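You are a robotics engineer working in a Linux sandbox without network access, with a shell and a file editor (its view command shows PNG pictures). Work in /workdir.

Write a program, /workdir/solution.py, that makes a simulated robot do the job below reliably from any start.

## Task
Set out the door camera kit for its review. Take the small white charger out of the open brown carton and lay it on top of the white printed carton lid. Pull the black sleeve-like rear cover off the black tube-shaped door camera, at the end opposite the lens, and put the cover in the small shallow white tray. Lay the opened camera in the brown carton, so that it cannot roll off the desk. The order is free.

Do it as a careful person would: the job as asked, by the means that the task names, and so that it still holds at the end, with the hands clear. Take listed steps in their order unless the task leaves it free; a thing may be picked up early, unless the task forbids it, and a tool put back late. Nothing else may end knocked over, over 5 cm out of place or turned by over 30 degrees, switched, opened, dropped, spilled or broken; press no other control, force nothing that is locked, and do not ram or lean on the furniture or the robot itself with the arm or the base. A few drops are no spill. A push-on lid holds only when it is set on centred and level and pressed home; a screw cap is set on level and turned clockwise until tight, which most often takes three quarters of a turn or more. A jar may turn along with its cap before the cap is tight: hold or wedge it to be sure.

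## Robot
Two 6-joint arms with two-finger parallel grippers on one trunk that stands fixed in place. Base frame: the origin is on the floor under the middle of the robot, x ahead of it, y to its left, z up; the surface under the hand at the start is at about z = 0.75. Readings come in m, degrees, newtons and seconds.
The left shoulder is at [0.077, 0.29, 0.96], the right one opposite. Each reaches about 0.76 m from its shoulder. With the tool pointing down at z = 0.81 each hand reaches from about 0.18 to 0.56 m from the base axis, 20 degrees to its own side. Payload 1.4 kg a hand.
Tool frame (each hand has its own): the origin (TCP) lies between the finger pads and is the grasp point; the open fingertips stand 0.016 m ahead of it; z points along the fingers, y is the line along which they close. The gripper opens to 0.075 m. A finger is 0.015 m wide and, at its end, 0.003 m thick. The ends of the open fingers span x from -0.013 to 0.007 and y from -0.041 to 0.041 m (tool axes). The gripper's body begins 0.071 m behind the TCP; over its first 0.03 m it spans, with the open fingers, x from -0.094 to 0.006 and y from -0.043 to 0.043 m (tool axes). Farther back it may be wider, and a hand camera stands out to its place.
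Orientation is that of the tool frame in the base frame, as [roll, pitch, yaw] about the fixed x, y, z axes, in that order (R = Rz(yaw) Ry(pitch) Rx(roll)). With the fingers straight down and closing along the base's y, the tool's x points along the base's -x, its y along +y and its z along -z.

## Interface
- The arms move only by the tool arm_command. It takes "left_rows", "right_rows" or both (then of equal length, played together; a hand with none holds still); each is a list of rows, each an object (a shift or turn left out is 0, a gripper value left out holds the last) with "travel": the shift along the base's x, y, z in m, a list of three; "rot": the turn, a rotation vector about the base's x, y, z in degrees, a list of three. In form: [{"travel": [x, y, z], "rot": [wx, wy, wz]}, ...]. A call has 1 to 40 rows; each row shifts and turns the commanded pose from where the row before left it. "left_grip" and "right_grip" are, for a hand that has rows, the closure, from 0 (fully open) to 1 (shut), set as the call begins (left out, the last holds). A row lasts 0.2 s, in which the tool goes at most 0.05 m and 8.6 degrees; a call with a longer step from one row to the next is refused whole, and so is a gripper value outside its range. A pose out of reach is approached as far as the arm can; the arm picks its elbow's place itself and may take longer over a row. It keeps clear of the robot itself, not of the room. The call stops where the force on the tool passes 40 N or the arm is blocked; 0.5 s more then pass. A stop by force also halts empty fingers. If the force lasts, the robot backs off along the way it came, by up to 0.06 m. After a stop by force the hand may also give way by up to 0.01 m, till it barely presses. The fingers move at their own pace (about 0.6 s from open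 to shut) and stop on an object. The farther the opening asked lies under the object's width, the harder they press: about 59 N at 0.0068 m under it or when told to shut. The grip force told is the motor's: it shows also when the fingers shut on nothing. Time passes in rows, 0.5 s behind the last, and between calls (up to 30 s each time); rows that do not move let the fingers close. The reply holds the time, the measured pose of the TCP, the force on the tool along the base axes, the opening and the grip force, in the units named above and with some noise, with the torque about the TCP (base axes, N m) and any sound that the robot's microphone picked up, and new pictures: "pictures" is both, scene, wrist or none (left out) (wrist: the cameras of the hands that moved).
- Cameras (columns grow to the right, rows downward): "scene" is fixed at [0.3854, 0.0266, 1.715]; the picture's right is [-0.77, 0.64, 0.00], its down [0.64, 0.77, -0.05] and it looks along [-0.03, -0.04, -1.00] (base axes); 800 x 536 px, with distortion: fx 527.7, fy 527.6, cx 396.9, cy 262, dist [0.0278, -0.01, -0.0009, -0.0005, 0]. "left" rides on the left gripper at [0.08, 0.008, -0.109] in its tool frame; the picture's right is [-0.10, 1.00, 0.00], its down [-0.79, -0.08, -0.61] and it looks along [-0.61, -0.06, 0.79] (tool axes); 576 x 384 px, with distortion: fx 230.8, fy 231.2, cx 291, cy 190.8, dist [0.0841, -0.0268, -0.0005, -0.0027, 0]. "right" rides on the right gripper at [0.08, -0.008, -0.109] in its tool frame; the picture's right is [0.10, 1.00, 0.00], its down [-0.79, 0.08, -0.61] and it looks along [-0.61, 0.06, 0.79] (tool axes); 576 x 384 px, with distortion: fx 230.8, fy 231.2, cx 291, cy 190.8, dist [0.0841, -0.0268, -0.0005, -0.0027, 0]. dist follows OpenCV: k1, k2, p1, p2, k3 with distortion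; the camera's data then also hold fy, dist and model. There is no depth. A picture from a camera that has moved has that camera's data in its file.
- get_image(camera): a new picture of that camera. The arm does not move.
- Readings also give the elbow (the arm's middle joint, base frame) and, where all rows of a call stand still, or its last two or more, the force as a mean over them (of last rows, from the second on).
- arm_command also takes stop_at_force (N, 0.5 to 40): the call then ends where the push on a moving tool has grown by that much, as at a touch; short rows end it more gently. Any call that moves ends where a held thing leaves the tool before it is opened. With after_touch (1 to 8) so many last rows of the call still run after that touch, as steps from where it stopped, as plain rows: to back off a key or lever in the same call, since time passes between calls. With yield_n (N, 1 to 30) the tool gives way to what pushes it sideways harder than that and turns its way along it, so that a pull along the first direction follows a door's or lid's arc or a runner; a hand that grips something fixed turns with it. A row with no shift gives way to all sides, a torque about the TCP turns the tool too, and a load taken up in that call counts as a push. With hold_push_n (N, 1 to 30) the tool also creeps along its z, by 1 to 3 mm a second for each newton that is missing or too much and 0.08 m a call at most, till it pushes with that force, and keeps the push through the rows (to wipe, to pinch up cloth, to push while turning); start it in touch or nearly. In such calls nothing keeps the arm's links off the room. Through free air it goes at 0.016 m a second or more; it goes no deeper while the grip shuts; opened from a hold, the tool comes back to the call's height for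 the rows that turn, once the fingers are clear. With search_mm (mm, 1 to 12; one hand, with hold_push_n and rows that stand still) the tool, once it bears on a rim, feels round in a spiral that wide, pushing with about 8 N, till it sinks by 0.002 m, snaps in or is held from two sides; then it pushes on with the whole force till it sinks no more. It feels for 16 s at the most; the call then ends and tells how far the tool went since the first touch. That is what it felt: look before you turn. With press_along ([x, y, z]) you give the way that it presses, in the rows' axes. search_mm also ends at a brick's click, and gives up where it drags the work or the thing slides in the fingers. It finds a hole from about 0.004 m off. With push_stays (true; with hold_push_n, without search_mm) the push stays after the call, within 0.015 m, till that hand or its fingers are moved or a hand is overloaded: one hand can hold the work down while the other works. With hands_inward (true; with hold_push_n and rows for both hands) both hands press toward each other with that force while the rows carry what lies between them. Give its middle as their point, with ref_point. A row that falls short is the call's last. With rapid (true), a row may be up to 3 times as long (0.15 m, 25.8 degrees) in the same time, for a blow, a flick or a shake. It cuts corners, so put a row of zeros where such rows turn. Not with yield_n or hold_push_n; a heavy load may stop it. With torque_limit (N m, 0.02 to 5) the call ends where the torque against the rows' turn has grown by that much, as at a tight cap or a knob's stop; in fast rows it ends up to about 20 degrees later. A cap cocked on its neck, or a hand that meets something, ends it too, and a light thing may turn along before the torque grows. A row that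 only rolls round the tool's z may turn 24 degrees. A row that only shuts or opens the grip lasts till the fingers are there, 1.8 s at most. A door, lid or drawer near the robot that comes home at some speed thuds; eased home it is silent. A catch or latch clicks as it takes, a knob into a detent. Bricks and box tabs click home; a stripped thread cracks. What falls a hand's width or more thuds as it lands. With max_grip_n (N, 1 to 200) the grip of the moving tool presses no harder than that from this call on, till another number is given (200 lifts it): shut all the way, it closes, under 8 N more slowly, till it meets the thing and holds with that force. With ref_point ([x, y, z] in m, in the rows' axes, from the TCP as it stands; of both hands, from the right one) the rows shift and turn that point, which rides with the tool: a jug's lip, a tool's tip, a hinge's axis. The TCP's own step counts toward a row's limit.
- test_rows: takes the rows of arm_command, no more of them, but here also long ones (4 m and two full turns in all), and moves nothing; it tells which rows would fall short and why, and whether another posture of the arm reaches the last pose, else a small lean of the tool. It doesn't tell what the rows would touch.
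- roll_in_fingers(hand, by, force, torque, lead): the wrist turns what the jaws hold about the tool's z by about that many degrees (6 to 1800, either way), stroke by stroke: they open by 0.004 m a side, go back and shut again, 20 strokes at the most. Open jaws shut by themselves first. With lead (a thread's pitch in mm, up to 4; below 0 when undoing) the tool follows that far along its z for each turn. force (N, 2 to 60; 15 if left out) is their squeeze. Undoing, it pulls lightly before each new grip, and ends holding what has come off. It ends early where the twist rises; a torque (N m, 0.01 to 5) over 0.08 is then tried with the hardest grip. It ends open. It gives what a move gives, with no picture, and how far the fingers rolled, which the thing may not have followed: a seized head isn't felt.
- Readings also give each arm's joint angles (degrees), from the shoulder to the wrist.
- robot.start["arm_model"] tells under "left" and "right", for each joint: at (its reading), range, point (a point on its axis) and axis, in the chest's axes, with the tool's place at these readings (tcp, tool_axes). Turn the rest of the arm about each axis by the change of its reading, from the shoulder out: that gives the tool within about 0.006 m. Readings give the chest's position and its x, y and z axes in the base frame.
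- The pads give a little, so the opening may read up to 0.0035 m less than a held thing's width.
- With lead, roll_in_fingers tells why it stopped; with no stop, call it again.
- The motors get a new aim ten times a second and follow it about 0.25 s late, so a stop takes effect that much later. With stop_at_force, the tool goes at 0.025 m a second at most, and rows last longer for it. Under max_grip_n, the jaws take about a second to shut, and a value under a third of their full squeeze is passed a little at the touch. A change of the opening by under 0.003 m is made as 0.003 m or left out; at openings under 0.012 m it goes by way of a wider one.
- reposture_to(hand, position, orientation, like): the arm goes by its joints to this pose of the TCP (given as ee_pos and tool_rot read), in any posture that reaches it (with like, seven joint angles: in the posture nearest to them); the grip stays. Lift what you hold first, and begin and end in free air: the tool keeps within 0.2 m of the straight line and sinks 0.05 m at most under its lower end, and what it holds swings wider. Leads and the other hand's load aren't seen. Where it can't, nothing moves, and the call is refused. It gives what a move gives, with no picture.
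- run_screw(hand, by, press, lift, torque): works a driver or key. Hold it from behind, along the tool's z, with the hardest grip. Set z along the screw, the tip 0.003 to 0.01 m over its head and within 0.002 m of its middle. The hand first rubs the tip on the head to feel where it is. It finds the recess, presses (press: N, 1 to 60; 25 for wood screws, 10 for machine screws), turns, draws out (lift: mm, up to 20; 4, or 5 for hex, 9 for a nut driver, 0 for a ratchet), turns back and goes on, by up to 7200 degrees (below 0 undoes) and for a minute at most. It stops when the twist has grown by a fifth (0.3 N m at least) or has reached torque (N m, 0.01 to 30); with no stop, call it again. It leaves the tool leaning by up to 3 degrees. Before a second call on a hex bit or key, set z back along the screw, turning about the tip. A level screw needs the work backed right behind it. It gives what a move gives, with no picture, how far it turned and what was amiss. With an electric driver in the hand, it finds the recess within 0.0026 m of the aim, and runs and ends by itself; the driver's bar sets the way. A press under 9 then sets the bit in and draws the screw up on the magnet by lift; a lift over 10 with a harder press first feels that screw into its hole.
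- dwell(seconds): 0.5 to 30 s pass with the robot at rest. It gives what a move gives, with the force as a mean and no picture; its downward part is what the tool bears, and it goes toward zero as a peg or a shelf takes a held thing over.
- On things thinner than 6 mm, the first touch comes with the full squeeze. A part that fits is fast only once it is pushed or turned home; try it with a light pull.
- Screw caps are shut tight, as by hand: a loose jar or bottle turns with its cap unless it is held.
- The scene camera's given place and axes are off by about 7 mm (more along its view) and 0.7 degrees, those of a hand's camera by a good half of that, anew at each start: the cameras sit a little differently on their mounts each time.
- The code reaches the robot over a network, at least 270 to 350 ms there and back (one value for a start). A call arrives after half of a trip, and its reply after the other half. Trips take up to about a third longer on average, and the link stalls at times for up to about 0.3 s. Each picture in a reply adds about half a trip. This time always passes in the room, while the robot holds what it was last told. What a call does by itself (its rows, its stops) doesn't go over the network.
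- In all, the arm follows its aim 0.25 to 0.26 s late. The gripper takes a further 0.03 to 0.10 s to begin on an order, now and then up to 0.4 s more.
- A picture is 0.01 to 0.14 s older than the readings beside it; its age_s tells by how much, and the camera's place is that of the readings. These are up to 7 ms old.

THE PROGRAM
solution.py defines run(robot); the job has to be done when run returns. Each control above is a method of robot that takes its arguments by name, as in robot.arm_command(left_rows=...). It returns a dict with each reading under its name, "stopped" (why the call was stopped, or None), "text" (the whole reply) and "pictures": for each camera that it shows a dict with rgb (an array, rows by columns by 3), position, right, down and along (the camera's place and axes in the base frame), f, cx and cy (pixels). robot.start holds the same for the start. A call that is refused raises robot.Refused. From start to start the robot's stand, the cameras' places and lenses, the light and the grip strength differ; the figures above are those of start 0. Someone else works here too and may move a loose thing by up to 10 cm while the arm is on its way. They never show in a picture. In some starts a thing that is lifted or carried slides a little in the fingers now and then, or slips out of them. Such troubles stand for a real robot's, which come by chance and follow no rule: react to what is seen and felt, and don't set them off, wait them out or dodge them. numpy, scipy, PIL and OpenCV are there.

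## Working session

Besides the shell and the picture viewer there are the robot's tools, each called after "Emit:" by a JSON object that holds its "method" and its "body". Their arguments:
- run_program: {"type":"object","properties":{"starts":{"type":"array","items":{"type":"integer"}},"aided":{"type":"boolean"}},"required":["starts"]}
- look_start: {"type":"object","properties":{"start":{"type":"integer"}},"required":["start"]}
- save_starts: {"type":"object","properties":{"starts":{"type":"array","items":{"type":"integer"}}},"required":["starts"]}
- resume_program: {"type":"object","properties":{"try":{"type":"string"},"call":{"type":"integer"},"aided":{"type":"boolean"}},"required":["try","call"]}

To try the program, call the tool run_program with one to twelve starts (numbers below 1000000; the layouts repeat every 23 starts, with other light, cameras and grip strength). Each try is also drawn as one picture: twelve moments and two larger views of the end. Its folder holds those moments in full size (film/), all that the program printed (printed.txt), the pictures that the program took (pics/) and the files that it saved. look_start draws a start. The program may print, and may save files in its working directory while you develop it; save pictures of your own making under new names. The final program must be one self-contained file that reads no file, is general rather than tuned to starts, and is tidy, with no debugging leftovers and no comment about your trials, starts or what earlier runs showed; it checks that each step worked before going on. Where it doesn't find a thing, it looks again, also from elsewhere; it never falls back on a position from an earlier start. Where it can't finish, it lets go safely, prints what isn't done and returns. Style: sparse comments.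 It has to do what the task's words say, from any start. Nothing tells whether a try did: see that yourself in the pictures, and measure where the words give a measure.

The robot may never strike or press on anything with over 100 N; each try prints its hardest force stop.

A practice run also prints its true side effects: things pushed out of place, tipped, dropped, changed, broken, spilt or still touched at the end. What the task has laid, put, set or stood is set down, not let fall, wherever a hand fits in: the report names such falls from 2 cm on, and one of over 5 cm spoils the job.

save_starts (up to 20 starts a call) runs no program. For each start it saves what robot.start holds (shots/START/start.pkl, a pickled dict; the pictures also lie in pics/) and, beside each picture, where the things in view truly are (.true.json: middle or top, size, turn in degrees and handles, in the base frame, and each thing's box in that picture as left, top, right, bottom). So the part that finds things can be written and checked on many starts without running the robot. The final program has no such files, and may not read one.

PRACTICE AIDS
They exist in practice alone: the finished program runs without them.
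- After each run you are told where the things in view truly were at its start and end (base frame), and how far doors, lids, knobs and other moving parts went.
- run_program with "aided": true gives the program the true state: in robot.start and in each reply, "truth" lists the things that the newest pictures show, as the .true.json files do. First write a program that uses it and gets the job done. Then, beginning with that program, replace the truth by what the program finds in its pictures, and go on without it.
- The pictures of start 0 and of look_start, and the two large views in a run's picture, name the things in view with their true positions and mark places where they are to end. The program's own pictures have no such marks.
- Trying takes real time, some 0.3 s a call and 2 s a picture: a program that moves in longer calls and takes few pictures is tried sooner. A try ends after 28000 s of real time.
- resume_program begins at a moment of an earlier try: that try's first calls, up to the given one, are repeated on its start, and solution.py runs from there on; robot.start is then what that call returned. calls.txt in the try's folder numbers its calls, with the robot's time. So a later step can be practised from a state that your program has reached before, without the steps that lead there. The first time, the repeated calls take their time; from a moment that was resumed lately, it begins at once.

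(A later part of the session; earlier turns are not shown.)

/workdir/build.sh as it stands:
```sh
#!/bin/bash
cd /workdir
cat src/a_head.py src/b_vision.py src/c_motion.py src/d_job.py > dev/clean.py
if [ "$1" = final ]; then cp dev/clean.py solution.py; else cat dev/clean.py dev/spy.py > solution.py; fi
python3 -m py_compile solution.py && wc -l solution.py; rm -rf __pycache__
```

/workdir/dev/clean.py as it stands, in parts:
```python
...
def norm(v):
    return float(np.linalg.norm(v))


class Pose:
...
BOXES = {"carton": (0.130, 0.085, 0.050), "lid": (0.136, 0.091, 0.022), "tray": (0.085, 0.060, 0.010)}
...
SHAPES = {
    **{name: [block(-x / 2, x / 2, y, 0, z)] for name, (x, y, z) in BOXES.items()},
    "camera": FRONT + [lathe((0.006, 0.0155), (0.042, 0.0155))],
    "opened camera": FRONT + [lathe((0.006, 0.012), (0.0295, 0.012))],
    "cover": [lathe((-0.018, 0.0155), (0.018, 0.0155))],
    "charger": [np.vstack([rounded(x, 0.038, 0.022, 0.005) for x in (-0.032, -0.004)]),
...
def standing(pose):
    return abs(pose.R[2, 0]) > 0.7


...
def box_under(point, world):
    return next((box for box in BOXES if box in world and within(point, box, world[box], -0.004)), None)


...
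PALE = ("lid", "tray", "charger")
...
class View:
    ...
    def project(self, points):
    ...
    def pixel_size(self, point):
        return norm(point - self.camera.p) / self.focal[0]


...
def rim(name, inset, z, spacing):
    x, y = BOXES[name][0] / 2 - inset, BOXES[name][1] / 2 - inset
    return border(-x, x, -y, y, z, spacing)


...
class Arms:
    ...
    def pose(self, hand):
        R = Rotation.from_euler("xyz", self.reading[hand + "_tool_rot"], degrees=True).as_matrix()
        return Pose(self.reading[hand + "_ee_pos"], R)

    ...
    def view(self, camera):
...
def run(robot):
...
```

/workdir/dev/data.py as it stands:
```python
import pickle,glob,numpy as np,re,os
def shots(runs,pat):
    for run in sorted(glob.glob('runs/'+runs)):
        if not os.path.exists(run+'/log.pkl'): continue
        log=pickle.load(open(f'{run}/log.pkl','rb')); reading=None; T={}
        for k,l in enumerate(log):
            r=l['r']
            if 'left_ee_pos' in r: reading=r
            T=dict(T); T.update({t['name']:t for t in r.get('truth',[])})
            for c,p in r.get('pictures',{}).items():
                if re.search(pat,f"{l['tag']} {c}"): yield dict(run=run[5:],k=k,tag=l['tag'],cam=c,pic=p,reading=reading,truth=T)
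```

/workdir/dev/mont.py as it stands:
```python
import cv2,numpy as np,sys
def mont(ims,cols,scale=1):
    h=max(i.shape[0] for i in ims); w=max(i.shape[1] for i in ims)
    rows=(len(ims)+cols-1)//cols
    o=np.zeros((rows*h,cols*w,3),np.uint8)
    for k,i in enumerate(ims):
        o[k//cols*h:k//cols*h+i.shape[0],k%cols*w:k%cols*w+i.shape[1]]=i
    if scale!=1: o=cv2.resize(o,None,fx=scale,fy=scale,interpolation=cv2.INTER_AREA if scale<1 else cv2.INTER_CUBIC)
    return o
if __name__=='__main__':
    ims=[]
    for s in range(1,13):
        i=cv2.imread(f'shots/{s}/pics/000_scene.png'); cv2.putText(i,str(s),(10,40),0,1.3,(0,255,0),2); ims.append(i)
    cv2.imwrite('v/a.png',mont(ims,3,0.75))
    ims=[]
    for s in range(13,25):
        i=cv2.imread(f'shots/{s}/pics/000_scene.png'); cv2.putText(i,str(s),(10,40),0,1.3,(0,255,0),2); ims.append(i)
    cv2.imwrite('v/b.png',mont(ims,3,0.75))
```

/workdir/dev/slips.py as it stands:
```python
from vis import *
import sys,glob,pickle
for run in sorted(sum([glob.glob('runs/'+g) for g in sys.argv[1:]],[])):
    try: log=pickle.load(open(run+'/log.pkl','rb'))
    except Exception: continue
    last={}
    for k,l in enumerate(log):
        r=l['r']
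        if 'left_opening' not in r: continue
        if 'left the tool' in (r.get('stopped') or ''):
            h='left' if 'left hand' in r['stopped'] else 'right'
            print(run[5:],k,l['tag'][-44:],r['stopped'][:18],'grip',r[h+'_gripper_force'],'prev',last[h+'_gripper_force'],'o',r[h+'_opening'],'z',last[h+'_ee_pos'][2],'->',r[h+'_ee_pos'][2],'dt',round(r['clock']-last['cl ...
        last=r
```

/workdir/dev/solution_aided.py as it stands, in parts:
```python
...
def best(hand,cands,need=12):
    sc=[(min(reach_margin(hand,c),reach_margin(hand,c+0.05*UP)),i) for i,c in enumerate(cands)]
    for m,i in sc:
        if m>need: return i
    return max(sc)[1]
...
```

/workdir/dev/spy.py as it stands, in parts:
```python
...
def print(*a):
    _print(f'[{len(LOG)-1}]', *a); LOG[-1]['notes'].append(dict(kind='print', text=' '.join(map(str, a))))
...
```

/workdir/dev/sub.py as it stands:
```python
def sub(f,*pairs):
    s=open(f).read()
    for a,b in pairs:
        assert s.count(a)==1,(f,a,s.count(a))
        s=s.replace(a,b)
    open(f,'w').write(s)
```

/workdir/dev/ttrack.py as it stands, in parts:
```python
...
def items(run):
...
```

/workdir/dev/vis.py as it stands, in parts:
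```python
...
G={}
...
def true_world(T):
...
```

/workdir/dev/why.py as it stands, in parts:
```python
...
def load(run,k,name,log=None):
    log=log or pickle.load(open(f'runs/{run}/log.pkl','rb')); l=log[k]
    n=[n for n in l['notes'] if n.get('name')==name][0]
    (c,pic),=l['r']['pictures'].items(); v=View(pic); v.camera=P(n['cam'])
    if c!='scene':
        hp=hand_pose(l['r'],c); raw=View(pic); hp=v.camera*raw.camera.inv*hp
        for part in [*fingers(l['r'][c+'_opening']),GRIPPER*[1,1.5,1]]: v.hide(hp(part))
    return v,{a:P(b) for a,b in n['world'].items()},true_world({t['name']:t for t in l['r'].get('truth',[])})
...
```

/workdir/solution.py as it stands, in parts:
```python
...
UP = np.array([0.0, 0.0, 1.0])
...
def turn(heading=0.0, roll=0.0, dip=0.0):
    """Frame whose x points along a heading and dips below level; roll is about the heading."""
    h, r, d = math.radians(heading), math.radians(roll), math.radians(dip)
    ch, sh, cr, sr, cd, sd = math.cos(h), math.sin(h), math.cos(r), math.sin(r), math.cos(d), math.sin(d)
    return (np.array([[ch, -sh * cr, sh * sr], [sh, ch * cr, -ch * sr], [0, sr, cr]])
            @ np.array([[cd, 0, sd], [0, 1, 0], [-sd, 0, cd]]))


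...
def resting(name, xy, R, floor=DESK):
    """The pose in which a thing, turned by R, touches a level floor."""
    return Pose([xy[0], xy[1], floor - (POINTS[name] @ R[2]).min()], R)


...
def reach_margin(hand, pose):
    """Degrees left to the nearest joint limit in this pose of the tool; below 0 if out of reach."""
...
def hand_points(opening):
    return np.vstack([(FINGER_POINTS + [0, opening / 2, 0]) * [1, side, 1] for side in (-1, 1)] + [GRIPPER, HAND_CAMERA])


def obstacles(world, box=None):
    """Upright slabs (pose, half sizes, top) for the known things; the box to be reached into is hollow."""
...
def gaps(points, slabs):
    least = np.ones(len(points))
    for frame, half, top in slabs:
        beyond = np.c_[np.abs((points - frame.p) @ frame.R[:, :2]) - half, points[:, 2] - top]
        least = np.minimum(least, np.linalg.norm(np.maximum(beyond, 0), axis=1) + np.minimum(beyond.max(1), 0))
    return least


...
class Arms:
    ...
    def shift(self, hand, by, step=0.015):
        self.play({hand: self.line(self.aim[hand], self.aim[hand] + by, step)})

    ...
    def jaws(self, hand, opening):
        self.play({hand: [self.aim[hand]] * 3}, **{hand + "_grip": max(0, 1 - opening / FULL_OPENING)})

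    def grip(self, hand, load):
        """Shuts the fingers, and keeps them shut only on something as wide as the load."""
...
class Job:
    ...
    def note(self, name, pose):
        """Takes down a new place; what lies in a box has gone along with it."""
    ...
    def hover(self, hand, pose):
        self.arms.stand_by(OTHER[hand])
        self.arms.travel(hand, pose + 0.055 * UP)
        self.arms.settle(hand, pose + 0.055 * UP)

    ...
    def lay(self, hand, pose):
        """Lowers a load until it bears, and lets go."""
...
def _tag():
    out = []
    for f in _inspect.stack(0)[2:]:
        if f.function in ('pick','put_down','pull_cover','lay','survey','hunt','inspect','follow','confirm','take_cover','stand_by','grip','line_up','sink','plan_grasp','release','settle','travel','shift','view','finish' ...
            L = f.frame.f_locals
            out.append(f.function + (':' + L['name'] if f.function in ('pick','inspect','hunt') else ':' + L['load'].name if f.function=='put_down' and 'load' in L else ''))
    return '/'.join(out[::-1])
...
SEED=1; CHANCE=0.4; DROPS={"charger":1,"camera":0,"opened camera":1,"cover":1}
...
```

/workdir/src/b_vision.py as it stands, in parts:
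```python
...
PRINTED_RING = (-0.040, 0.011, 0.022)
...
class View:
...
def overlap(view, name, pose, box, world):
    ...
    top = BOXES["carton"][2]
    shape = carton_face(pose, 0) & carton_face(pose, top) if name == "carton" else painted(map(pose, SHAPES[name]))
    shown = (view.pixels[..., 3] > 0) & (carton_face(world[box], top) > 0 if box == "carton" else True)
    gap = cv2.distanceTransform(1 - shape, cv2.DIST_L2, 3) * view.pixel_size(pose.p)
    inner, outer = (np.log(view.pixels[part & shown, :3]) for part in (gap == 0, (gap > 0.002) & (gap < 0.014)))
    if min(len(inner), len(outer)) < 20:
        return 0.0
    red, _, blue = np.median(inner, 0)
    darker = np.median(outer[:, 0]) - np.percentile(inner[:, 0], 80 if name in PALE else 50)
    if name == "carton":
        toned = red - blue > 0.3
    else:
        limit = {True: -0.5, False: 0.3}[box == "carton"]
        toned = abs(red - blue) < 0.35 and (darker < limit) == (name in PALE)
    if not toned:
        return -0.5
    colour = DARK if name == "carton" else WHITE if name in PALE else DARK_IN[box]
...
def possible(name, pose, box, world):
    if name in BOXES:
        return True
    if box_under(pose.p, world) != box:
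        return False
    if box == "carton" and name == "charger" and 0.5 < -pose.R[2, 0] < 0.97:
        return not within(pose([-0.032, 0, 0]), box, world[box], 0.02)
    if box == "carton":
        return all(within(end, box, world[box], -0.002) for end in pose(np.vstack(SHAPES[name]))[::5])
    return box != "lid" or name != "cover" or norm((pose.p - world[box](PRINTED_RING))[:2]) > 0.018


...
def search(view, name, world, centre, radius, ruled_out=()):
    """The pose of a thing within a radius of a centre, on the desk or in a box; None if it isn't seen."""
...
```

```bash
cd /workdir && sed -i "s/    last={}/    if not isinstance(log[0],dict): continue\n    last={}/" dev/slips.py && python3 dev/slips.py '0*'; python3 dev/lv.py 018_start29 1 26 | cut -c1-200; python3 - <<'EOF'
import pickle,glob,numpy as np
log=pickle.load(open('/workdir/runs/018_start29/log.pkl','rb'))
for k in (5,7,9,13,15,18,22,25):
    r=log[k]['r']; print(k,r['left_tool_rot'],[ (t['name'],t.get('middle'),t.get('turn')) for t in r.get('truth',[]) if 'charger' in t['name']])
EOF
```

```text
006_start19 63  stopped in row 3 ( grip 40.8 prev 51.6 o 0.0 z 0.8584 -> 0.8909 dt 1.9 None
007_start1 50 pull_cover/travel stopped in row 6 ( grip 41.5 prev 57.0 o 0.0 z 0.7774 -> 0.8341 dt 2.6 None
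009_start2345 38 pull_cover/take_cover/travel stopped in row 27  grip 38.3 prev 49.9 o 0.0 z 0.7711 -> 0.8506 dt 6.5 None
009_start999331 37 pull_cover/take_cover/travel stopped in row 9 ( grip 42.7 prev 54.8 o 0.0 z 0.7697 -> 0.8493 dt 2.8 None
013_start15 40 pull_cover/take_cover/travel stopped in row 7 ( grip 44.3 prev 57.3 o 0.0 z 0.7668 -> 0.8292 dt 2.6 
013_start15 53 pull_cover/take_cover/travel stopped in row 7 ( grip 40.1 prev 57.2 o 0.0 z 0.767 -> 0.8464 dt 2.7 
013_start15 66 pull_cover/take_cover/travel stopped in row 10  grip 44.0 prev 57.0 o 0.0 z 0.7673 -> 0.8525 dt 2.8 
015_start15 12 pull_cover/take_cover/travel stopped in row 6 ( grip 38.8 prev 57.0 o 0.0 z 0.7683 -> 0.8315 dt 1.7 
015_start15 25 pull_cover/take_cover/travel stopped in row 6 ( grip 41.6 prev 57.0 o 0.0 z 0.7683 -> 0.8245 dt 2.2 
015_start15 38 pull_cover/take_cover/travel stopped in row 8 ( grip 38.9 prev 57.4 o 0.0 z 0.7666 -> 0.8526 dt 2.1 
015_start15 87 pull_cover/take_cover/travel stopped in row 5 ( grip 29.5 prev 57.3 o 0.0 z 0.7675 -> 0.8152 dt 2.1 
018_start29 47 pull_cover/shift stopped in row 12  grip 41.0 prev 53.0 o 0.0 z 0.8568 -> 0.8652 dt 3.4 pop
2 survey/view  |carton 0.75 d[ 4 12 0] h-0 |lid 0.96 d[ 4 14 0] h-0 |tray 0.93 [ 0.588 -0.05   0.75 ] |onlid 0.00 |charge 0.95 d[ 3 12 1] h1 |camera 0.84 [ 0.258 -0.037  0.814]  
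4 pick:charger/plan_grasp/confirm/inspect:charger/view  |carton 0.74 d[ 1 -1 -2] h-2 |charge 1.05 d[ 0 -1 -1] h-1  
7 pick:charger/follow/view  |track 0.96 d[ 1 0 -1] h-1  
9 pick:charger/follow/view  |track 0.97 d[ 1 0 -1] h-2  
15 pd:charger/line_up/confirm/inspect:lid/view  |lid 1.00 d[-2 -4 3] h-1  
18 pd:charger/line_up/view  |track 0.89 d[ 0 -3 1] h-1  
25 pd:charger/confirm/inspect:charger/view  |lid 1.00 d[-2 -4 3] h-2 |charge 0.26 d[ 52 -26 -13] h-29 |onlid 1.00 d[-3 -6 3] h13  
5 [180.0, 4.3, 133.9] [('usb charger', None, None)]
7 [179.7, 5.6, 133.5] [('usb charger', None, None)]
9 [179.9, 5.3, 133.2] [('usb charger', None, None)]
13 [179.9, 5.1, 133.2] [('usb charger', None, None)]
15 [179.3, 9.3, -165.7] [('usb charger', None, None)]
18 [179.7, 4.0, -151.4] [('usb charger', None, None)]
22 [-179.9, 3.8, -151.6] [('usb charger', None, None)]
25 [179.2, 9.5, -151.8] [('usb charger', None, None)]
```

View /workdir/v/a.png

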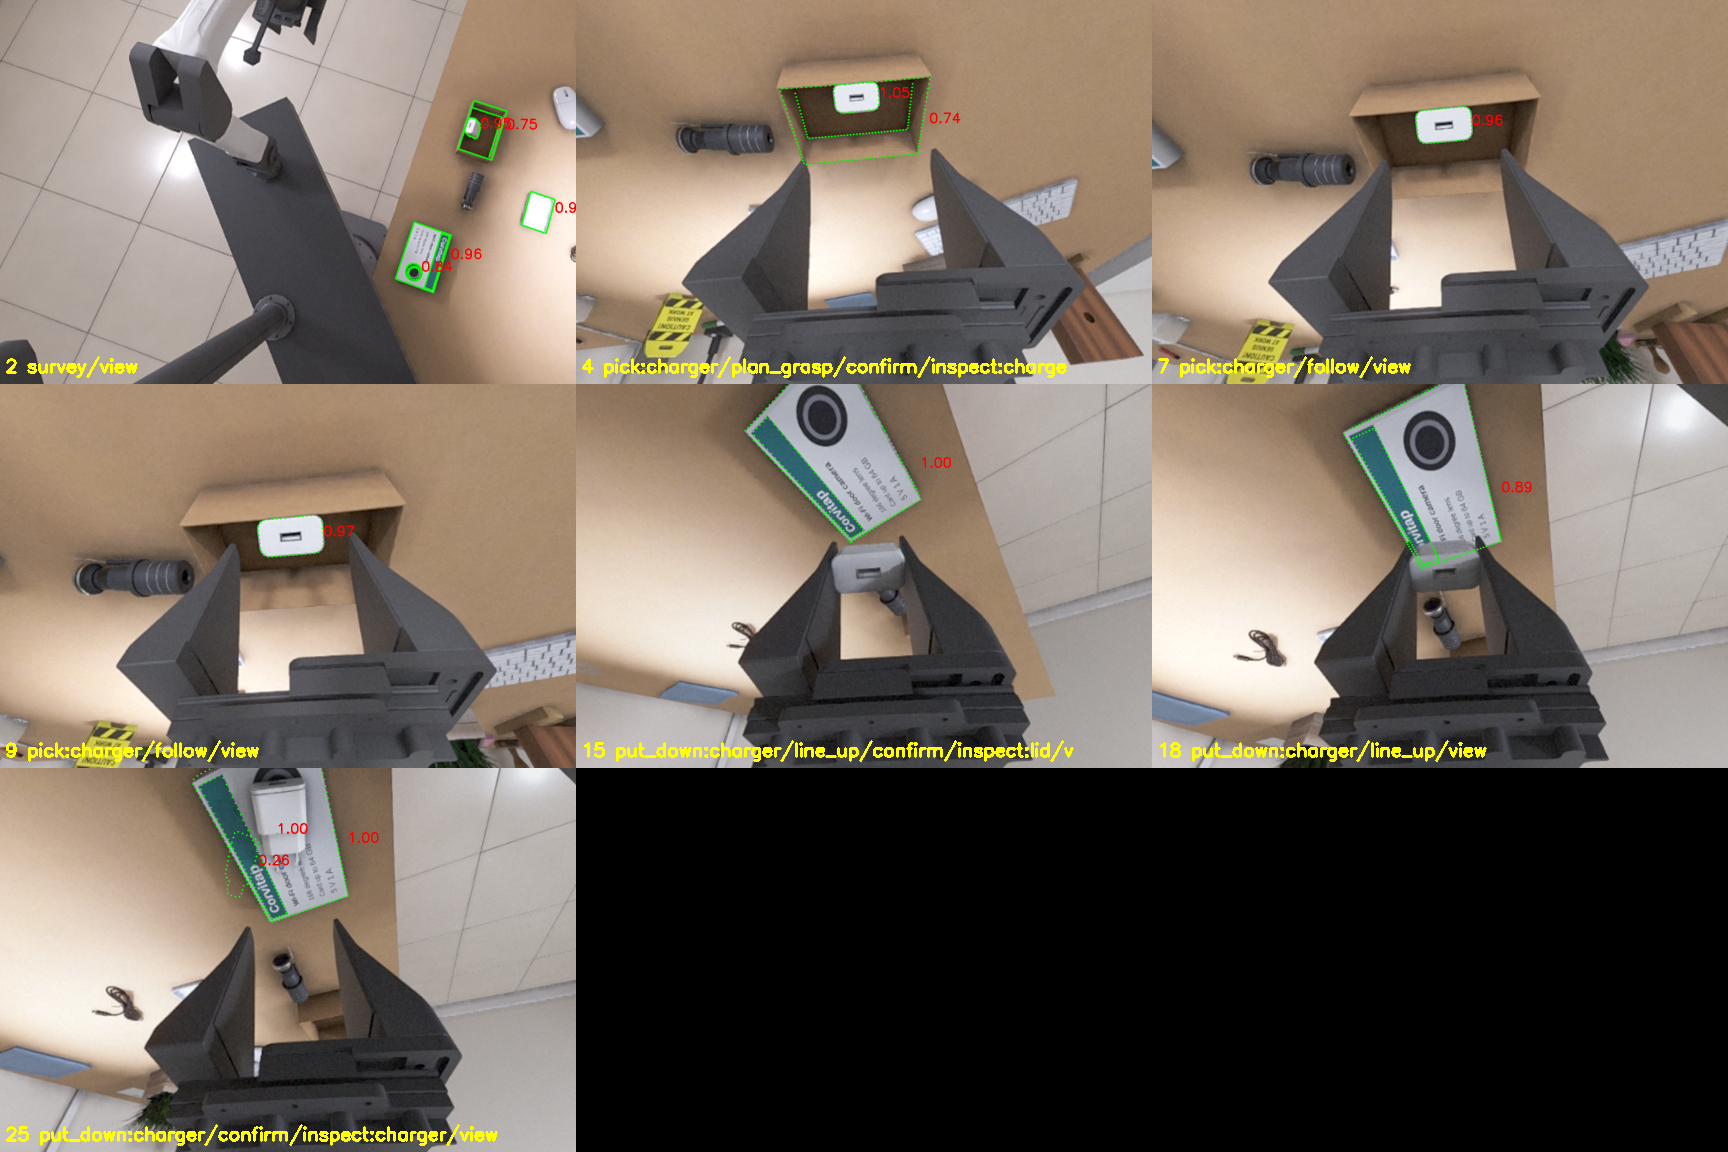

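```bash
cd /workdir && cat dev/tscene.py dev/tscene2.py dev/vis.py dev/sub.py
```

```text
from vis import *
from data import shots
from mont import mont
import time,sys
SP=[.01,.01,.001,.01,.01,8]
ims=[]
for s in shots(sys.argv[1],sys.argv[2]):
    v=View(s['pic']); w=true_world(s['truth']); world={}; line=s['run'][4:]+' '+s['tag']; t=time.time()
    for n in sys.argv[3].split(','):
        if n=='charger': rough=candidates(v,n,world,'carton',world['carton'].p,0.06); rank=0
        else:
            P=patches(v,n,np.array([0.5,0]),0.45); d=[norm(p-w[n].p[:2]) for p in P]; rank='%d:%d'%(np.argmin(d),min(d)*1000)
            rough=[c for p in P for c in candidates(v,n,world,None,p,0.04)[:4]]
        q,p=refined(v,n,world,rough,SP,count=8); world[n]=p
        far=[r for r in rough if norm((r[1].p-p.p)[:2])>0.05 or (n=='charger' and norm(angle_between(r[1].R,p.R))>25)]; q2,p2=refined(v,n,world,far,SP)
        dh=wrap(p.heading-w[n].heading); dh=wrap(2*dh)/2 if n in('tray','carton') else dh
        line+=f' |{n[:4]} r{rank} {q:.2f}/{q2:.2f} e{norm((p.p-w[n].p)[:2])*1000:.0f} {dh:.0f}'
        if len(ims)<40 and n!='lid':
            b='carton' if n=='charger' else None
            ims+= [draw(v,[(edges(n,b,world.get(b)),x,(0,255,0))],size=240,label=f'{s["run"][9:]} {n} {y:.2f}') for x,y in((p,q),(p2,q2)) if x is not None]
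    print(line,f'{time.time()-t:.1f}s',flush=True)
cv2.imwrite('v/a.png',mont(ims,8))
from vis import *
from data import shots
from mont import mont
SP=[.01,.01,.001,.01,.01,8]
ims=[]
for s in shots(sys.argv[1] if len((sys:=__import__('sys')).argv)>1 else '00[56]*','(survey2?|final) scene'):
    v=View(s['pic']); w=true_world(s['truth']); world={}; line=s['run'][9:]+' '+s['tag']
    for n in BOXES: world[n]=refined(v,n,world,candidates(v,n,world,None,w[n].p,0.03,[w[n].R]),SP)[1]
    for n,b in (('charger','lid'),('charger','carton'),('opened camera','carton'),('cover','tray')):
        q,p=refined(v,n,world,candidates(v,n,world,b,world[b].p,0.045),SP)
        there=n in w and within(w[n].p,b,w[b]) and (n!='cover' or 1)
        line+=f' |{n[:5]} {b[:3]} {"YES" if there else "no "} {q:.2f}'+(f' e{norm((p.p-w[n].p-world[b].p+w[b].p)[:2])*1000:.0f}' if there and p else '')
        if s['tag']=='final' and p and b+n!='cartoncharger': ims.append(draw(v,[(edges(n,b,world.get(b)),p,(0,255,0))],size=210,label=f'{s["run"][9:]} {q:.2f}'))
    print(line,flush=True)
cv2.imwrite('v/a.png',mont(ims,9))
import os,cv2,numpy as np
G={}
for f in ('a_head','b_vision','c_motion'): exec(compile(open(f'src/{f}.py').read(),f,'exec'),G)
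globals().update({k:v for k,v in G.items() if not k.startswith('__')})
def draw(view,items,half=None,size=480,label='',gamma=.6,centre=None):
    """items: list of (model,pose,colour)"""
    im=(255*(np.clip(view.pixels[:,:,2::-1]-8,0,255)/255.)**gamma)
    im=(im*(0.7+0.3*view.pixels[:,:,3:])).astype(np.uint8)
    P=[view.project(m(p,view.camera.p,0.003)[0]) for m,p,_ in items]
    allp=np.vstack(P); c=(allp.min(0)+allp.max(0))/2 if centre is None else np.array(centre); h=half or np.ptp(allp,axis=0).max()*0.62+6
    s=size/(2*h); M=np.array([[s,0,size/2-s*c[0]],[0,s,size/2-s*c[1]]])
    o=cv2.warpAffine(im,M,(size,size),flags=cv2.INTER_CUBIC)
    for q,(_,_,col) in zip(P,items):
        for u in q@M[:,:2].T+M[:,2]:
            if np.abs(u).max()<5000: cv2.circle(o,(int(u[0]*16),int(u[1]*16)),20,col,-1,cv2.LINE_AA,4)
    cv2.putText(o,label,(4,16),0,0.5,(0,0,0),3); cv2.putText(o,label,(4,16),0,0.5,(0,255,255),1)
    return o
def hand_pose(r,h): return Pose(r[h+'_ee_pos'],Rotation.from_euler('xyz',r[h+'_tool_rot'],degrees=True).as_matrix())
def true_world(T):
    w={}
    for n,k in (('carton','camera carton'),('lid','carton lid'),('tray','parts tray')):
        if k in T: w[n]=Pose(T[k]['centre'][:2]+[DESK],turn(T[k]['yaw']+180))
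    if 'door camera' in T and 'fisheye lens' in T:
        c=np.array(T['door camera']['centre']); d=c-np.array(T['fisheye lens']['centre'])
        w['camera']=w['opened camera']=Pose(c,turn(heading_of(d),0,-math.degrees(math.asin(d[2]/norm(d)))))
    if 'usb charger' in T:
        t=T['usb charger']; w['charger']=Pose(t['centre'],turn(t['yaw']+90,0,90-t['tilt']))
    if 'rear cover' in T:
        t=T['rear cover']; w['cover']=Pose(t['centre'],turn(t['yaw']+90,0,90-t['tilt']))
    return w
def sub(f,*pairs):
    s=open(f).read()
    for a,b in pairs:
        assert s.count(a)==1,(f,a,s.count(a))
        s=s.replace(a,b)
    open(f,'w').write(s)
```

```bash
cd /workdir && python3 - <<'EOF'
import sys; sys.path.insert(0,'dev')
from sub import sub
sub('src/b_vision.py',
('''    return box != "lid" or name != "cover" or norm((pose.p - world[box](PRINTED_RING))[:2]) > 0.018
''','''    if box == "lid" and (name == "cover" or standing(pose)):
        return norm((pose.p - world[box](PRINTED_RING))[:2]) > 0.03
    return True
'''))
EOF
cat > dev/tsurvey.py <<'EOF'
"""tsurvey.py GLOB... : blind search in every logged scene picture against the logged truth"""
from vis import *
import vis,sys,glob,pickle,time
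from multiprocessing import Pool
bf=G['best_fit']; last=[0]
def b2(*a):
    r=bf(*a); last[0]=r[0]; return r
G['best_fit']=b2
def one(run):
    try: log=pickle.load(open(run+'/log.pkl','rb'))
    except Exception: return ''
    if not isinstance(log[0],dict): return ''
    out=[]; opened=False
    for k,l in enumerate(log):
        r=l['r']; opened|='pop' in (r.get('heard') or '')
        if l['call']!='get_image' or 'truth' not in r: continue
        T={t['name']:t for t in r['truth']}; w=true_world(T)
        if 'door camera' in T: w['camera']=w['opened camera']=Pose(T['door camera']['centre'])
        v=View(r['pictures']['scene']); world={}; s=''
        for n in [*BOXES,'charger',*(['opened camera','cover'] if opened else ['camera'])]:
            taken=[] if n in BOXES else [p.p for o,p in world.items() if o not in BOXES]
            p=search(v,n,world,np.array([.5,0,.75]),.45,taken)
            if p: world[n]=p
            e=norm((p.p-w[n].p)[:2]) if p and n in w else None
            s+=f" |{n[:4]} {last[0]:.2f}"+(' none' if not p else ' ?' if e is None else f' BAD{e*1000:.0f}' if e>0.033 else '')
        out.append(f'{run[5:]} {k}{s}')
    return '\n'.join(out)
if __name__=='__main__':
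    with Pool(2) as P:
        for o in P.imap(one,sorted(sum([glob.glob('runs/'+g) for g in sys.argv[1:]],[]))):
            if o: print(o,flush=True)
EOF
time OMP_NUM_THREADS=1 python3 dev/tsurvey.py '018*' '017*' '013*' '015*'
```

```text
013_start15 2 |cart 0.77 |lid 0.97 |tray 0.96 ? |char 0.97 |came 0.78
013_start15 27 |cart 0.83 |lid 0.97 |tray 0.96 ? |char 0.75 BAD229 |came 0.59 BAD313
013_start15 42 |cart 0.83 |lid 0.97 |tray 0.96 ? |char 0.75 BAD216 |came 0.59 BAD320
013_start15 55 |cart 0.83 |lid 0.97 |tray 0.95 ? |char 0.74 BAD203 |came 0.59 BAD315
013_start15 68 |cart 0.83 |lid 0.97 |tray 0.95 ? |char 0.59 none |came 0.84
013_start15 72 |cart 0.83 |lid 0.97 |tray 0.95 ? |char 0.59 none |came 0.84
013_start15 89 |cart 0.83 |lid 0.97 |tray 0.95 ? |char 0.59 none |came 0.82
013_start15 138 |cart 0.84 |lid 0.97 |tray 0.87 ? |char 0.33 none |open 0.71 |cove 0.66 ?
013_start17 2 |cart 0.72 |lid 0.96 |tray 0.93 ? |char 0.96 |came 0.77
013_start17 27 |cart 0.75 |lid 0.97 |tray 0.93 ? |char 0.76 BAD233 |came 0.65
013_start17 79 |cart 0.80 |lid 0.97 |tray 0.85 ? |char 0.76 BAD360 |open 0.57 BAD371 |cove 0.81 ?
013_start18 2 |cart 0.83 |lid 0.93 |tray 0.94 ? |char 0.96 |came 0.85
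013_start18 27 |cart 0.87 |lid 0.94 |tray 0.94 ? |char 0.74 BAD222 |came 0.59 BAD280
013_start18 79 |cart 0.88 |lid 0.94 |tray 0.86 ? |char 0.76 BAD338 |open 0.61 BAD351 |cove 0.79 ?
013_start20 2 |cart 0.86 |lid 0.95 |tray 0.94 ? |char 0.97 |came 0.83
013_start20 27 |cart 0.90 |lid 0.94 |tray 0.94 ? |char 0.75 BAD138 |came 0.83
013_start20 80 |cart 0.88 |lid 0.95 |tray 0.83 ? |char 0.74 BAD360 |open 0.66 BAD244 |cove 0.63 ?
013_start21 2 |cart 0.70 |lid 0.96 |tray 0.96 ? |char 0.96 |came 0.81
013_start21 24 |cart 0.80 |lid 0.95 |tray 0.96 ? |char 0.78 BAD229 |came 0.58 BAD302
013_start21 74 |cart 0.80 |lid 0.95 |tray 0.88 ? |char 0.78 BAD360 |open 0.58 BAD372 |cove 0.76 ?
013_start22 2 |cart 0.86 |lid 0.92 |tray 0.94 ? |char 0.97 |came 0.81
013_start22 26 |cart 0.91 |lid 0.92 |tray 0.94 ? |char 0.76 BAD214 |came 0.61 BAD296
013_start22 81 |cart 0.90 |lid 0.92 |tray 0.85 ? |char 0.77 BAD348 |open 0.72 |cove 0.78 ?
015_start15 2 |cart 0.83 |lid 0.97 |tray 0.96 ? |char 0.75 BAD177 |came 0.59 BAD416
015_start15 14 |cart 0.83 |lid 0.96 |tray 0.96 ? |char 0.74 BAD148 |came 0.60 BAD421
015_start15 27 |cart 0.83 |lid 0.96 |tray 0.96 ? |char 0.65 none |came 0.71
015_start15 40 |cart 0.83 |lid 0.95 |tray 0.96 ? |char 0.74 BAD126 |came 0.60 BAD441
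015_start15 52 |cart 0.82 |lid 0.96 |tray 0.96 ? |char 0.67 BAD123 |came 0.59 BAD441
015_start15 64 |cart 0.83 |lid 0.96 |tray 0.96 ? |char 0.74 BAD125 |came 0.60 BAD441
015_start15 76 |cart 0.83 |lid 0.96 |tray 0.96 ? |char 0.71 BAD127 |came 0.60 BAD441
015_start15 89 |cart 0.83 |lid 0.95 |tray 0.96 ? |char 0.72 BAD127 |came 0.59 BAD446
015_start15 141 |cart 0.84 |lid 0.95 |tray 0.85 ? |char 0.76 BAD356 |open 0.67 BAD229 |cove 0.65 ?
015_start15 158 |cart 0.83 |lid 0.95 |tray 0.85 ? |char 0.77 BAD343 |open 0.67 BAD229 |cove 0.65 ?
015_start15 171 |cart 0.84 |lid 0.95 |tray 0.85 ? |char 0.75 BAD342 |open 0.68 BAD231 |cove 0.65 ?
015_start15 175 |cart 0.84 |lid 0.95 |tray 0.85 ? |char 0.75 BAD343 |open 0.68 BAD231 |cove 0.65 ?
015_start15 184 |cart 0.84 |lid 0.95 |tray 0.85 ? |char 0.74 BAD360 |open 0.67 BAD231 |cove 0.66 ?
015_start15 191 |cart 0.84 |lid 0.95 |tray 0.86 ? |char 0.76 BAD343 |open 0.68 BAD231 |cove 0.65 ?
015_start15 199 |cart 0.83 |lid 0.95 |tray 0.85 ? |char 0.73 BAD362 |open 0.67 BAD231 |cove 0.66 ?
015_start15 203 |cart 0.84 |lid 0.95 |tray 0.85 ? |char 0.76 BAD343 |open 0.67 BAD231 |cove 0.66 ?
015_start15 229 |cart 0.84 |lid 0.95 |tray 0.85 ? |char 0.74 BAD344 |open 0.68 BAD231 |cove 0.65 ?
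015_start15 233 |cart 0.84 |lid 0.95 |tray 0.85 ? |char 0.73 BAD363 |open 0.68 BAD231 |cove 0.65 ?
015_start15 252 |cart 0.85 |lid 0.95 |tray 0.86 ? |char 0.72 BAD361 |open 0.67 BAD231 |cove 0.66 ?
015_start15 256 |cart 0.83 |lid 0.95 |tray 0.85 ? |char 0.75 BAD359 |open 0.68 BAD231 |cove 0.66 ?
015_start15 275 |cart 0.84 |lid 0.95 |tray 0.85 ? |char 0.75 BAD342 |open 0.68 BAD231 |cove 0.66 ?
017_start23 2 |cart 0.85 |lid 0.94 |tray 0.94 ? |char 0.98 |came 0.75
017_start23 27 |cart 0.87 |lid 0.94 |tray 0.94 ? |char 0.59 none |came 0.75
017_start23 78 |cart 0.88 |lid 0.94 |tray 0.79 ? |char 0.35 none |open 0.71 |cove 0.76 ?
017_start25 2 |cart 0.71 |lid 0.94 |tray 0.89 ? |char 0.94 |came 0.78
017_start25 27 |cart 0.77 |lid 0.94 |tray 0.88 ? |char 0.68 BAD195 |came 0.47 none
017_start25 79 |cart 0.77 |lid 0.94 |tray 0.78 ? |char 0.35 none |open 0.71 |cove 0.70 ?
017_start26 2 |cart 0.88 |lid 0.96 |tray 0.95 ? |char 0.97 |came 0.82
017_start26 29 |cart 0.92 |lid 0.95 |tray 0.95 ? |char 0.56 none |came 0.83
017_start26 79 |cart 0.89 |lid 0.95 |tray 0.86 ? |char 0.75 BAD366 |open 0.70 |cove 0.75 ?
017_start27 2 |cart 0.74 |lid 0.95 |tray 0.94 ? |char 0.97 |came 0.81
017_start27 29 |cart 0.79 |lid 0.96 |tray 0.94 ? |char 0.71 BAD228 |came 0.62
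017_start27 80 |cart 0.81 |lid 0.95 |tray 0.88 ? |char 0.80 BAD358 |open 0.60 BAD237 |cove 0.66 ?
018_start28 2 |cart 0.73 |lid 0.95 |tray 0.90 ? |char 0.95 |came 0.82
018_start28 27 |cart 0.78 |lid 0.95 |tray 0.90 ? |char 0.70 BAD214 |came 0.55 none
018_start28 54 |cart 0.77 |lid 0.95 |tray 0.90 ? |char 0.69 BAD299 |open 0.67 |cove 0.59 BAD403
018_start28 60 |cart 0.76 |lid 0.95 |tray 0.90 ? |char 0.71 BAD300 |open 0.66 |cove 0.59 BAD403
018_start28 66 |cart 0.76 |lid 0.95 |tray 0.90 ? |char 0.70 BAD299 |open 0.66 |cove 0.59 BAD403
018_start28 91 |cart 0.77 |lid 0.95 |tray 0.80 ? |char 0.41 none |open 0.69 |cove 0.75 ?
018_start29 2 |cart 0.75 |lid 0.96 |tray 0.93 ? |char 0.95 |came 0.78
018_start29 27 |cart 0.79 |lid 0.97 |tray 0.92 ? |char 0.74 BAD223 |came 0.56 BAD282
018_start29 63 |cart 0.84 |lid 0.97 |tray 0.93 ? |char 0.76 BAD384 |open 0.69 BAD225 |cove 0.70 ?
018_start29 78 |cart 0.83 |lid 0.97 |tray 0.86 ? |char 0.76 BAD383 |open 0.61 BAD216 |cove 0.57 ?
018_start30 2 |cart 0.72 |lid 0.91 |tray 0.96 ? |char 0.96 |came 0.80
018_start30 28 |cart 0.80 |lid 0.91 |tray 0.96 ? |char 0.73 BAD220 |came 0.61 BAD275
018_start30 58 |cart 0.82 |lid 0.91 |tray 0.96 ? |char 0.30 none |open 0.65 |cove 0.75
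018_start30 89 |cart 0.81 |lid 0.91 |tray 0.91 ? |char 0.30 none |open 0.65 |cove 0.80 ?
018_start31 2 |cart 0.74 |lid 0.95 |tray 0.90 ? |char 0.96 |came 0.78
018_start31 16 |cart 0.78 |lid 0.96 |tray 0.90 ? |char 0.77 |came 0.80
018_start31 41 |cart 0.78 |lid 0.96 |tray 0.91 ? |char 0.65 none |came 0.79
018_start31 70 |cart 0.75 |lid 0.96 |tray 0.90 ? |char 0.33 none |open 0.73 |cove 0.88
018_start31 96 |cart 0.76 |lid 0.96 |tray 0.78 ? |char 0.35 none |open 0.72 |cove 0.79 ?
real	4m51.948s
user	9m3.095s
sys	0m0.820s
```

```bash
cd /workdir && cat > dev/ttone.py <<'EOF'
from vis import *
import sys,glob,pickle
def P(t): return None if t is None else Pose(*t)
def tone(view,name,pose,box,world):
    def painted(parts):
        mask=np.zeros(view.pixels.shape[:2],np.uint8)
        for part in parts: cv2.fillConvexPoly(mask,cv2.convexHull(np.round(view.project(part)*8).astype(np.int32)),1,shift=3)
        return mask
    shape=painted(map(pose,SHAPES[name]))
    shown=(view.pixels[...,3]>0)&(painted([world[box](rim('carton',.002,.05,.005)[0])])>0 if box=='carton' else True)
    gap=cv2.distanceTransform(1-shape,cv2.DIST_L2,3)*view.pixel_size(pose.p)
    inner,outer=(np.log(view.pixels[part&shown,:3]) for part in (gap==0,(gap>.002)&(gap<.014)))
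    if min(len(inner),len(outer))<20: return None
    return [np.median(outer[:,0])-np.percentile(inner[:,0],q) for q in (30,50,65,80)]
res={}
for run in sorted(sum([glob.glob('runs/'+g) for g in sys.argv[1:]],[])):
    try: log=pickle.load(open(run+'/log.pkl','rb'))
    except Exception: continue
    for k,l in enumerate(log):
        for n in l['notes']:
            if n['kind']=='fit' and n['name'] in PALE and n['score']>0.7 and 'world' in n:
                c=list(l['r']['pictures'])[0]; v=View(l['r']['pictures'][c]); v.camera=P(n['cam']); w={a:P(b) for a,b in n['world'].items()}; p=P(n['pose'])
                b=None if n['name'] in BOXES else box_under(p.p,w)
                t=tone(v,n['name'],p,b,w)
                if t: res.setdefault((n['name'],b,c=='scene'),[]).append(t)
for k,v in res.items(): print(k,len(v),'min',np.round(np.min(v,0),2),'max',np.round(np.max(v,0),2))
EOF
python3 dev/ttone.py '009*' '012*' '013*' '017*' '018*'; python3 dev/lv.py 018_start31 13 42 | cut -c1-220
```

```text
('lid', None, True) 95 min [-0.36 -0.75 -0.89 -0.99] max [ 0.12 -0.33 -0.52 -0.63]
('tray', None, True) 95 min [-0.08 -0.17 -0.21 -0.23] max [ 0.79  0.27  0.12 -0.01]
('charger', 'carton', True) 27 min [-1.17 -1.42 -1.6  -1.82] max [-0.89 -1.05 -1.2  -1.42]
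('charger', 'carton', False) 27 min [-1.58 -1.63 -1.64 -1.64] max [-0.96 -1.23 -1.29 -1.34]
('lid', None, False) 56 min [-0.5  -0.79 -0.85 -0.89] max [ 0.18 -0.31 -0.48 -0.52]
('tray', None, False) 51 min [-0.06 -0.14 -0.17 -0.18] max [1.01 0.42 0.22 0.1 ]
('charger', None, True) 1 min [-0.35 -0.46 -0.49 -0.53] max [-0.35 -0.46 -0.49 -0.53]
('charger', None, False) 1 min [-0.39 -0.54 -0.56 -0.6 ] max [-0.39 -0.54 -0.56 -0.6 ]
14 pd:charger/line_up/confirm/inspect:lid/travel  !!Looking again: the charger slipped out. injected at row 12 
16 survey/view  |carton 0.83 d[ -4 -15  0] h0 |lid 1.02 d[ -1 -13  0] h-0 |tray 0.96 [ 0.583 -0.076  0.75 ] |onlid 0.00 |charge 0.77 d[ -2 -14  0] h71 |camera 0.87 [0.463 0.04  0.767]  
18 pick:charger/plan_grasp/confirm/inspect:charger/view  |charge 0.96 d[ 3 -6 -7] h68  
21 pick:charger/follow/view  |track 0.91 d[ 1 -3 -3] h69  
23 pick:charger/follow/view  |track 0.90 d[ 1 -2 -4] h69  
28 pd:charger/line_up/confirm/inspect:lid/view  |lid 0.99 d[ 3 -8 2] h-3  
31 pd:charger/line_up/view  |track 0.86 d[ 0 -6 3] h-3  
39 pd:charger/confirm/inspect:charger/view  |lid 0.99 d[ 3 -7 2] h-3 |charge 0.00 |onlid 1.00 d[ -6 -21 -6] h84  
41 survey/view  |carton 0.84 d[ -4 -15  0] h0 |lid 1.02 d[ -1 -13  0] h0 |tray 0.96 [ 0.583 -0.076  0.75 ] |charge 0.00 |onlid 1.00 d[ -7 -24 -8] h87 |camera 0.86 [0.464 0.04  0.767]  
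```

View /workdir/v/a.png

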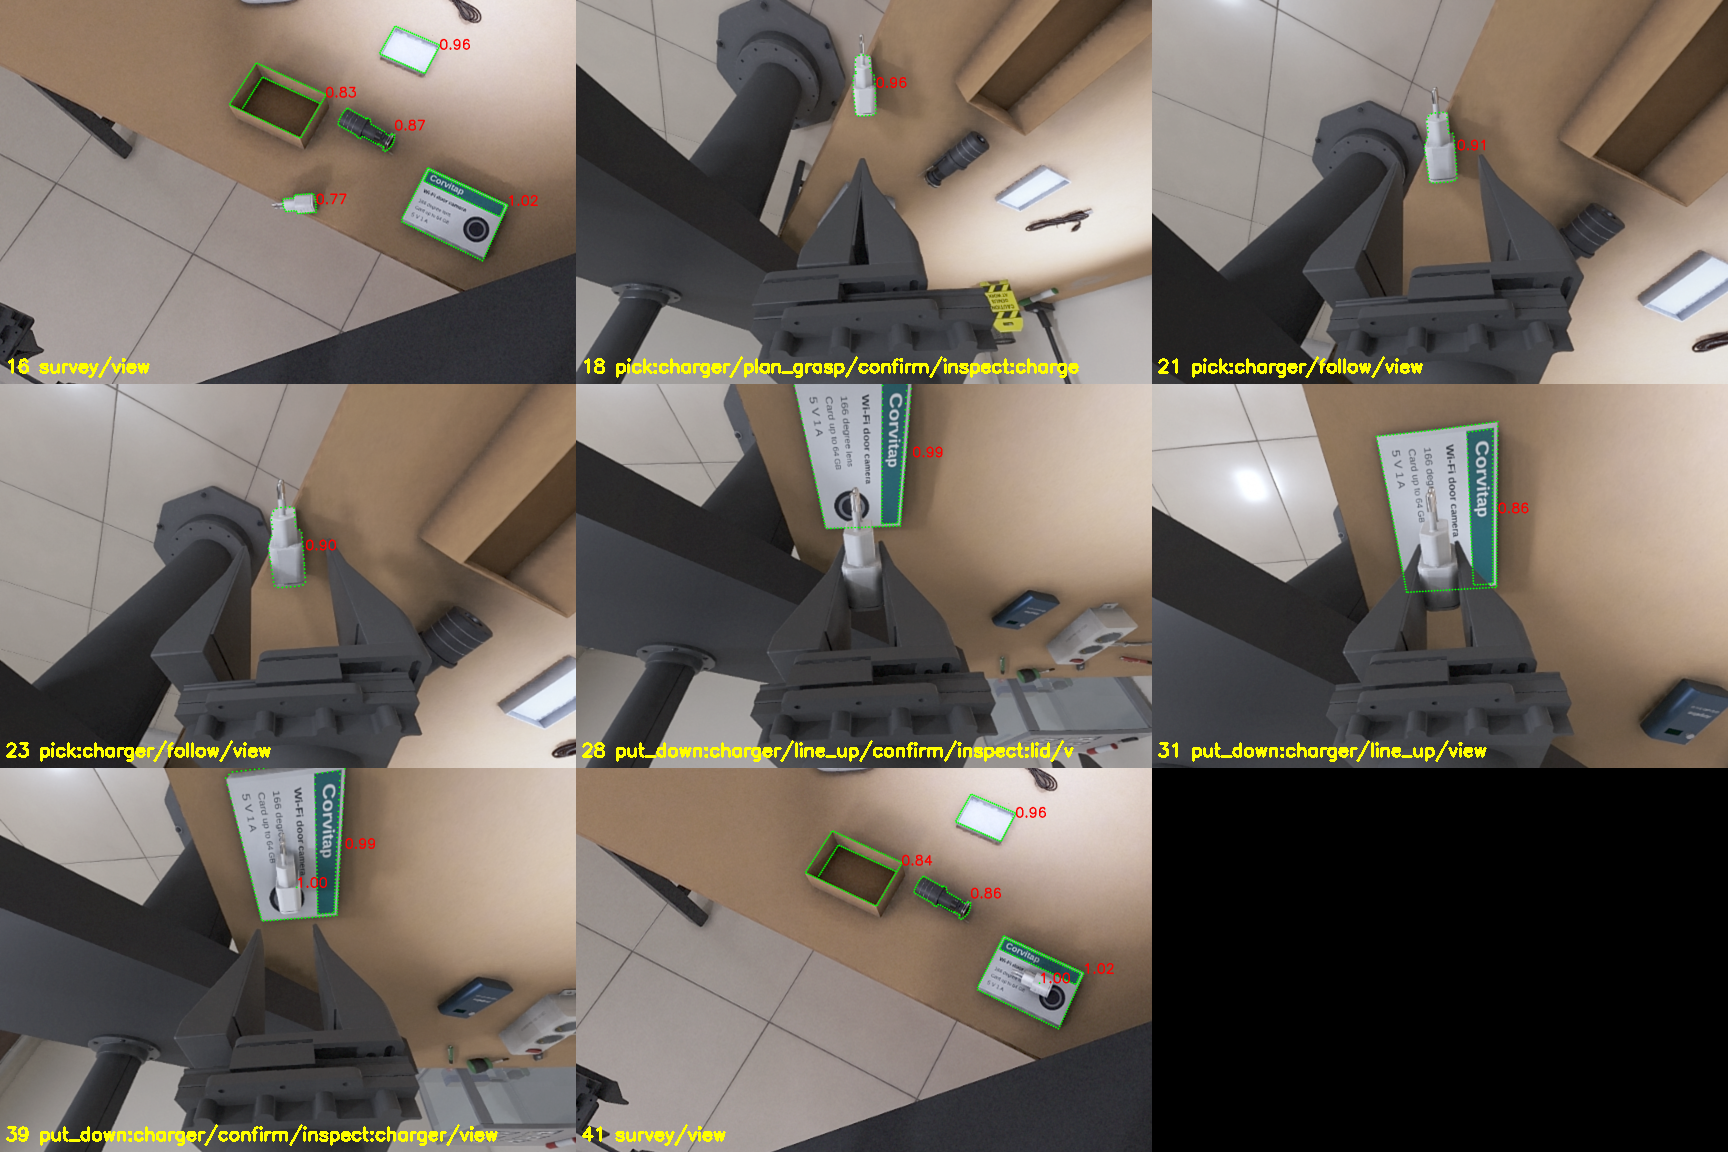

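```bash
cd /workdir && python3 - <<'EOF'
import sys; sys.path.insert(0,'dev')
from sub import sub
sub('src/b_vision.py',('80 if name in PALE else 50','80 if name == "tray" else 50'))
EOF
cat > dev/mover.py <<'EOF'


# ======== dev: wrong beliefs stand in for things that were moved
_run4 = run
def run(robot):
    rng = np.random.default_rng(int(abs(robot.start['left_ee_pos'][0]) * 1e4 + abs(robot.start['right_ee_pos'][2]) * 1e7) + SEED)
    left = dict.fromkeys(['camera', 'lid', 'tray', 'carton', 'charger'], 1)
    def shove(job, name, when):
        if left.get(name) and name in job.world and rng.random() < 0.5:
            left[name] -= 1
            what = 'carton' if name == 'charger' else name
            p = job.world[what]; d = turn(rng.uniform(0, 360))[:, 0] * rng.uniform(0.03, 0.1)
            job.note(what, Pose(p.p + d, turn(rng.uniform(-15, 15)) @ p.R)); print('moved', what, when, np.round(d, 3))
    cf = Job.confirm
    def confirm(self, hand, name, heading=None):
        if 'line_up' not in _tag() and 'pick' not in _tag(): return cf(self, hand, name, heading)
        shove(self, name, 'before look'); cf(self, hand, name, heading)
        if name in BOXES: shove(self, name, 'after look')
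    Job.confirm = confirm
    pg = Job.plan_grasp
    def plan_grasp(self, name):
        hand, grasp, opening = pg(self, name); old = self.world[name]; shove(self, name, 'after look')
        return hand, self.world[name] * old.inv * grasp, opening
    Job.plan_grasp = plan_grasp
    _run4(robot)
EOF
cat > dev/upright.py <<'EOF'


# ======== dev: stands the camera up once
_run5 = run
def run(robot):
    pc = Job.pull_cover; done = []
    def pull_cover(self):
        if done: return pc(self)
        done.append(1); load = self.arms.held['left']; best = []
        for h, dx, dy in itertools.product(range(0, 360, 10), (-0.03, 0, 0.03), (-0.03, 0, 0.03)):
            pose = resting('camera', load.source + [dx, dy, 0], turn(h, 0, 90)) * load.grip.inv
            m = min(reach_margin('left', pose), reach_margin('left', pose + 0.06 * UP))
            room = gaps(pose(hand_points(0.04)), obstacles(self.world)).min()
            best.append((min(m, 15) + min(room, 0.01) * 1500, m, room, pose))
        _, m, room, pose = max(best, key=lambda b: b[0]); print('standing it', round(m), round(room, 3), pose(hand_points(.04))[:, 2].min())
        self.hover('left', pose); self.lay('left', pose); self.arms.jaws('left', 0.06)
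        self.arms.shift('left', -0.08 * pose.R[:, 2]); self.world.pop('camera')
    Job.pull_cover = pull_cover
    init = Job.__init__
    def i2(self, rb): init(self, rb); self.things = ['charger', 'camera']; self.tries['charger'] = 99
    Job.__init__ = i2
    _run5(robot)
EOF
./build.sh; echo "SEED=1" >> solution.py; cat dev/mover.py >> solution.py
```

```text
1246 solution.py
```

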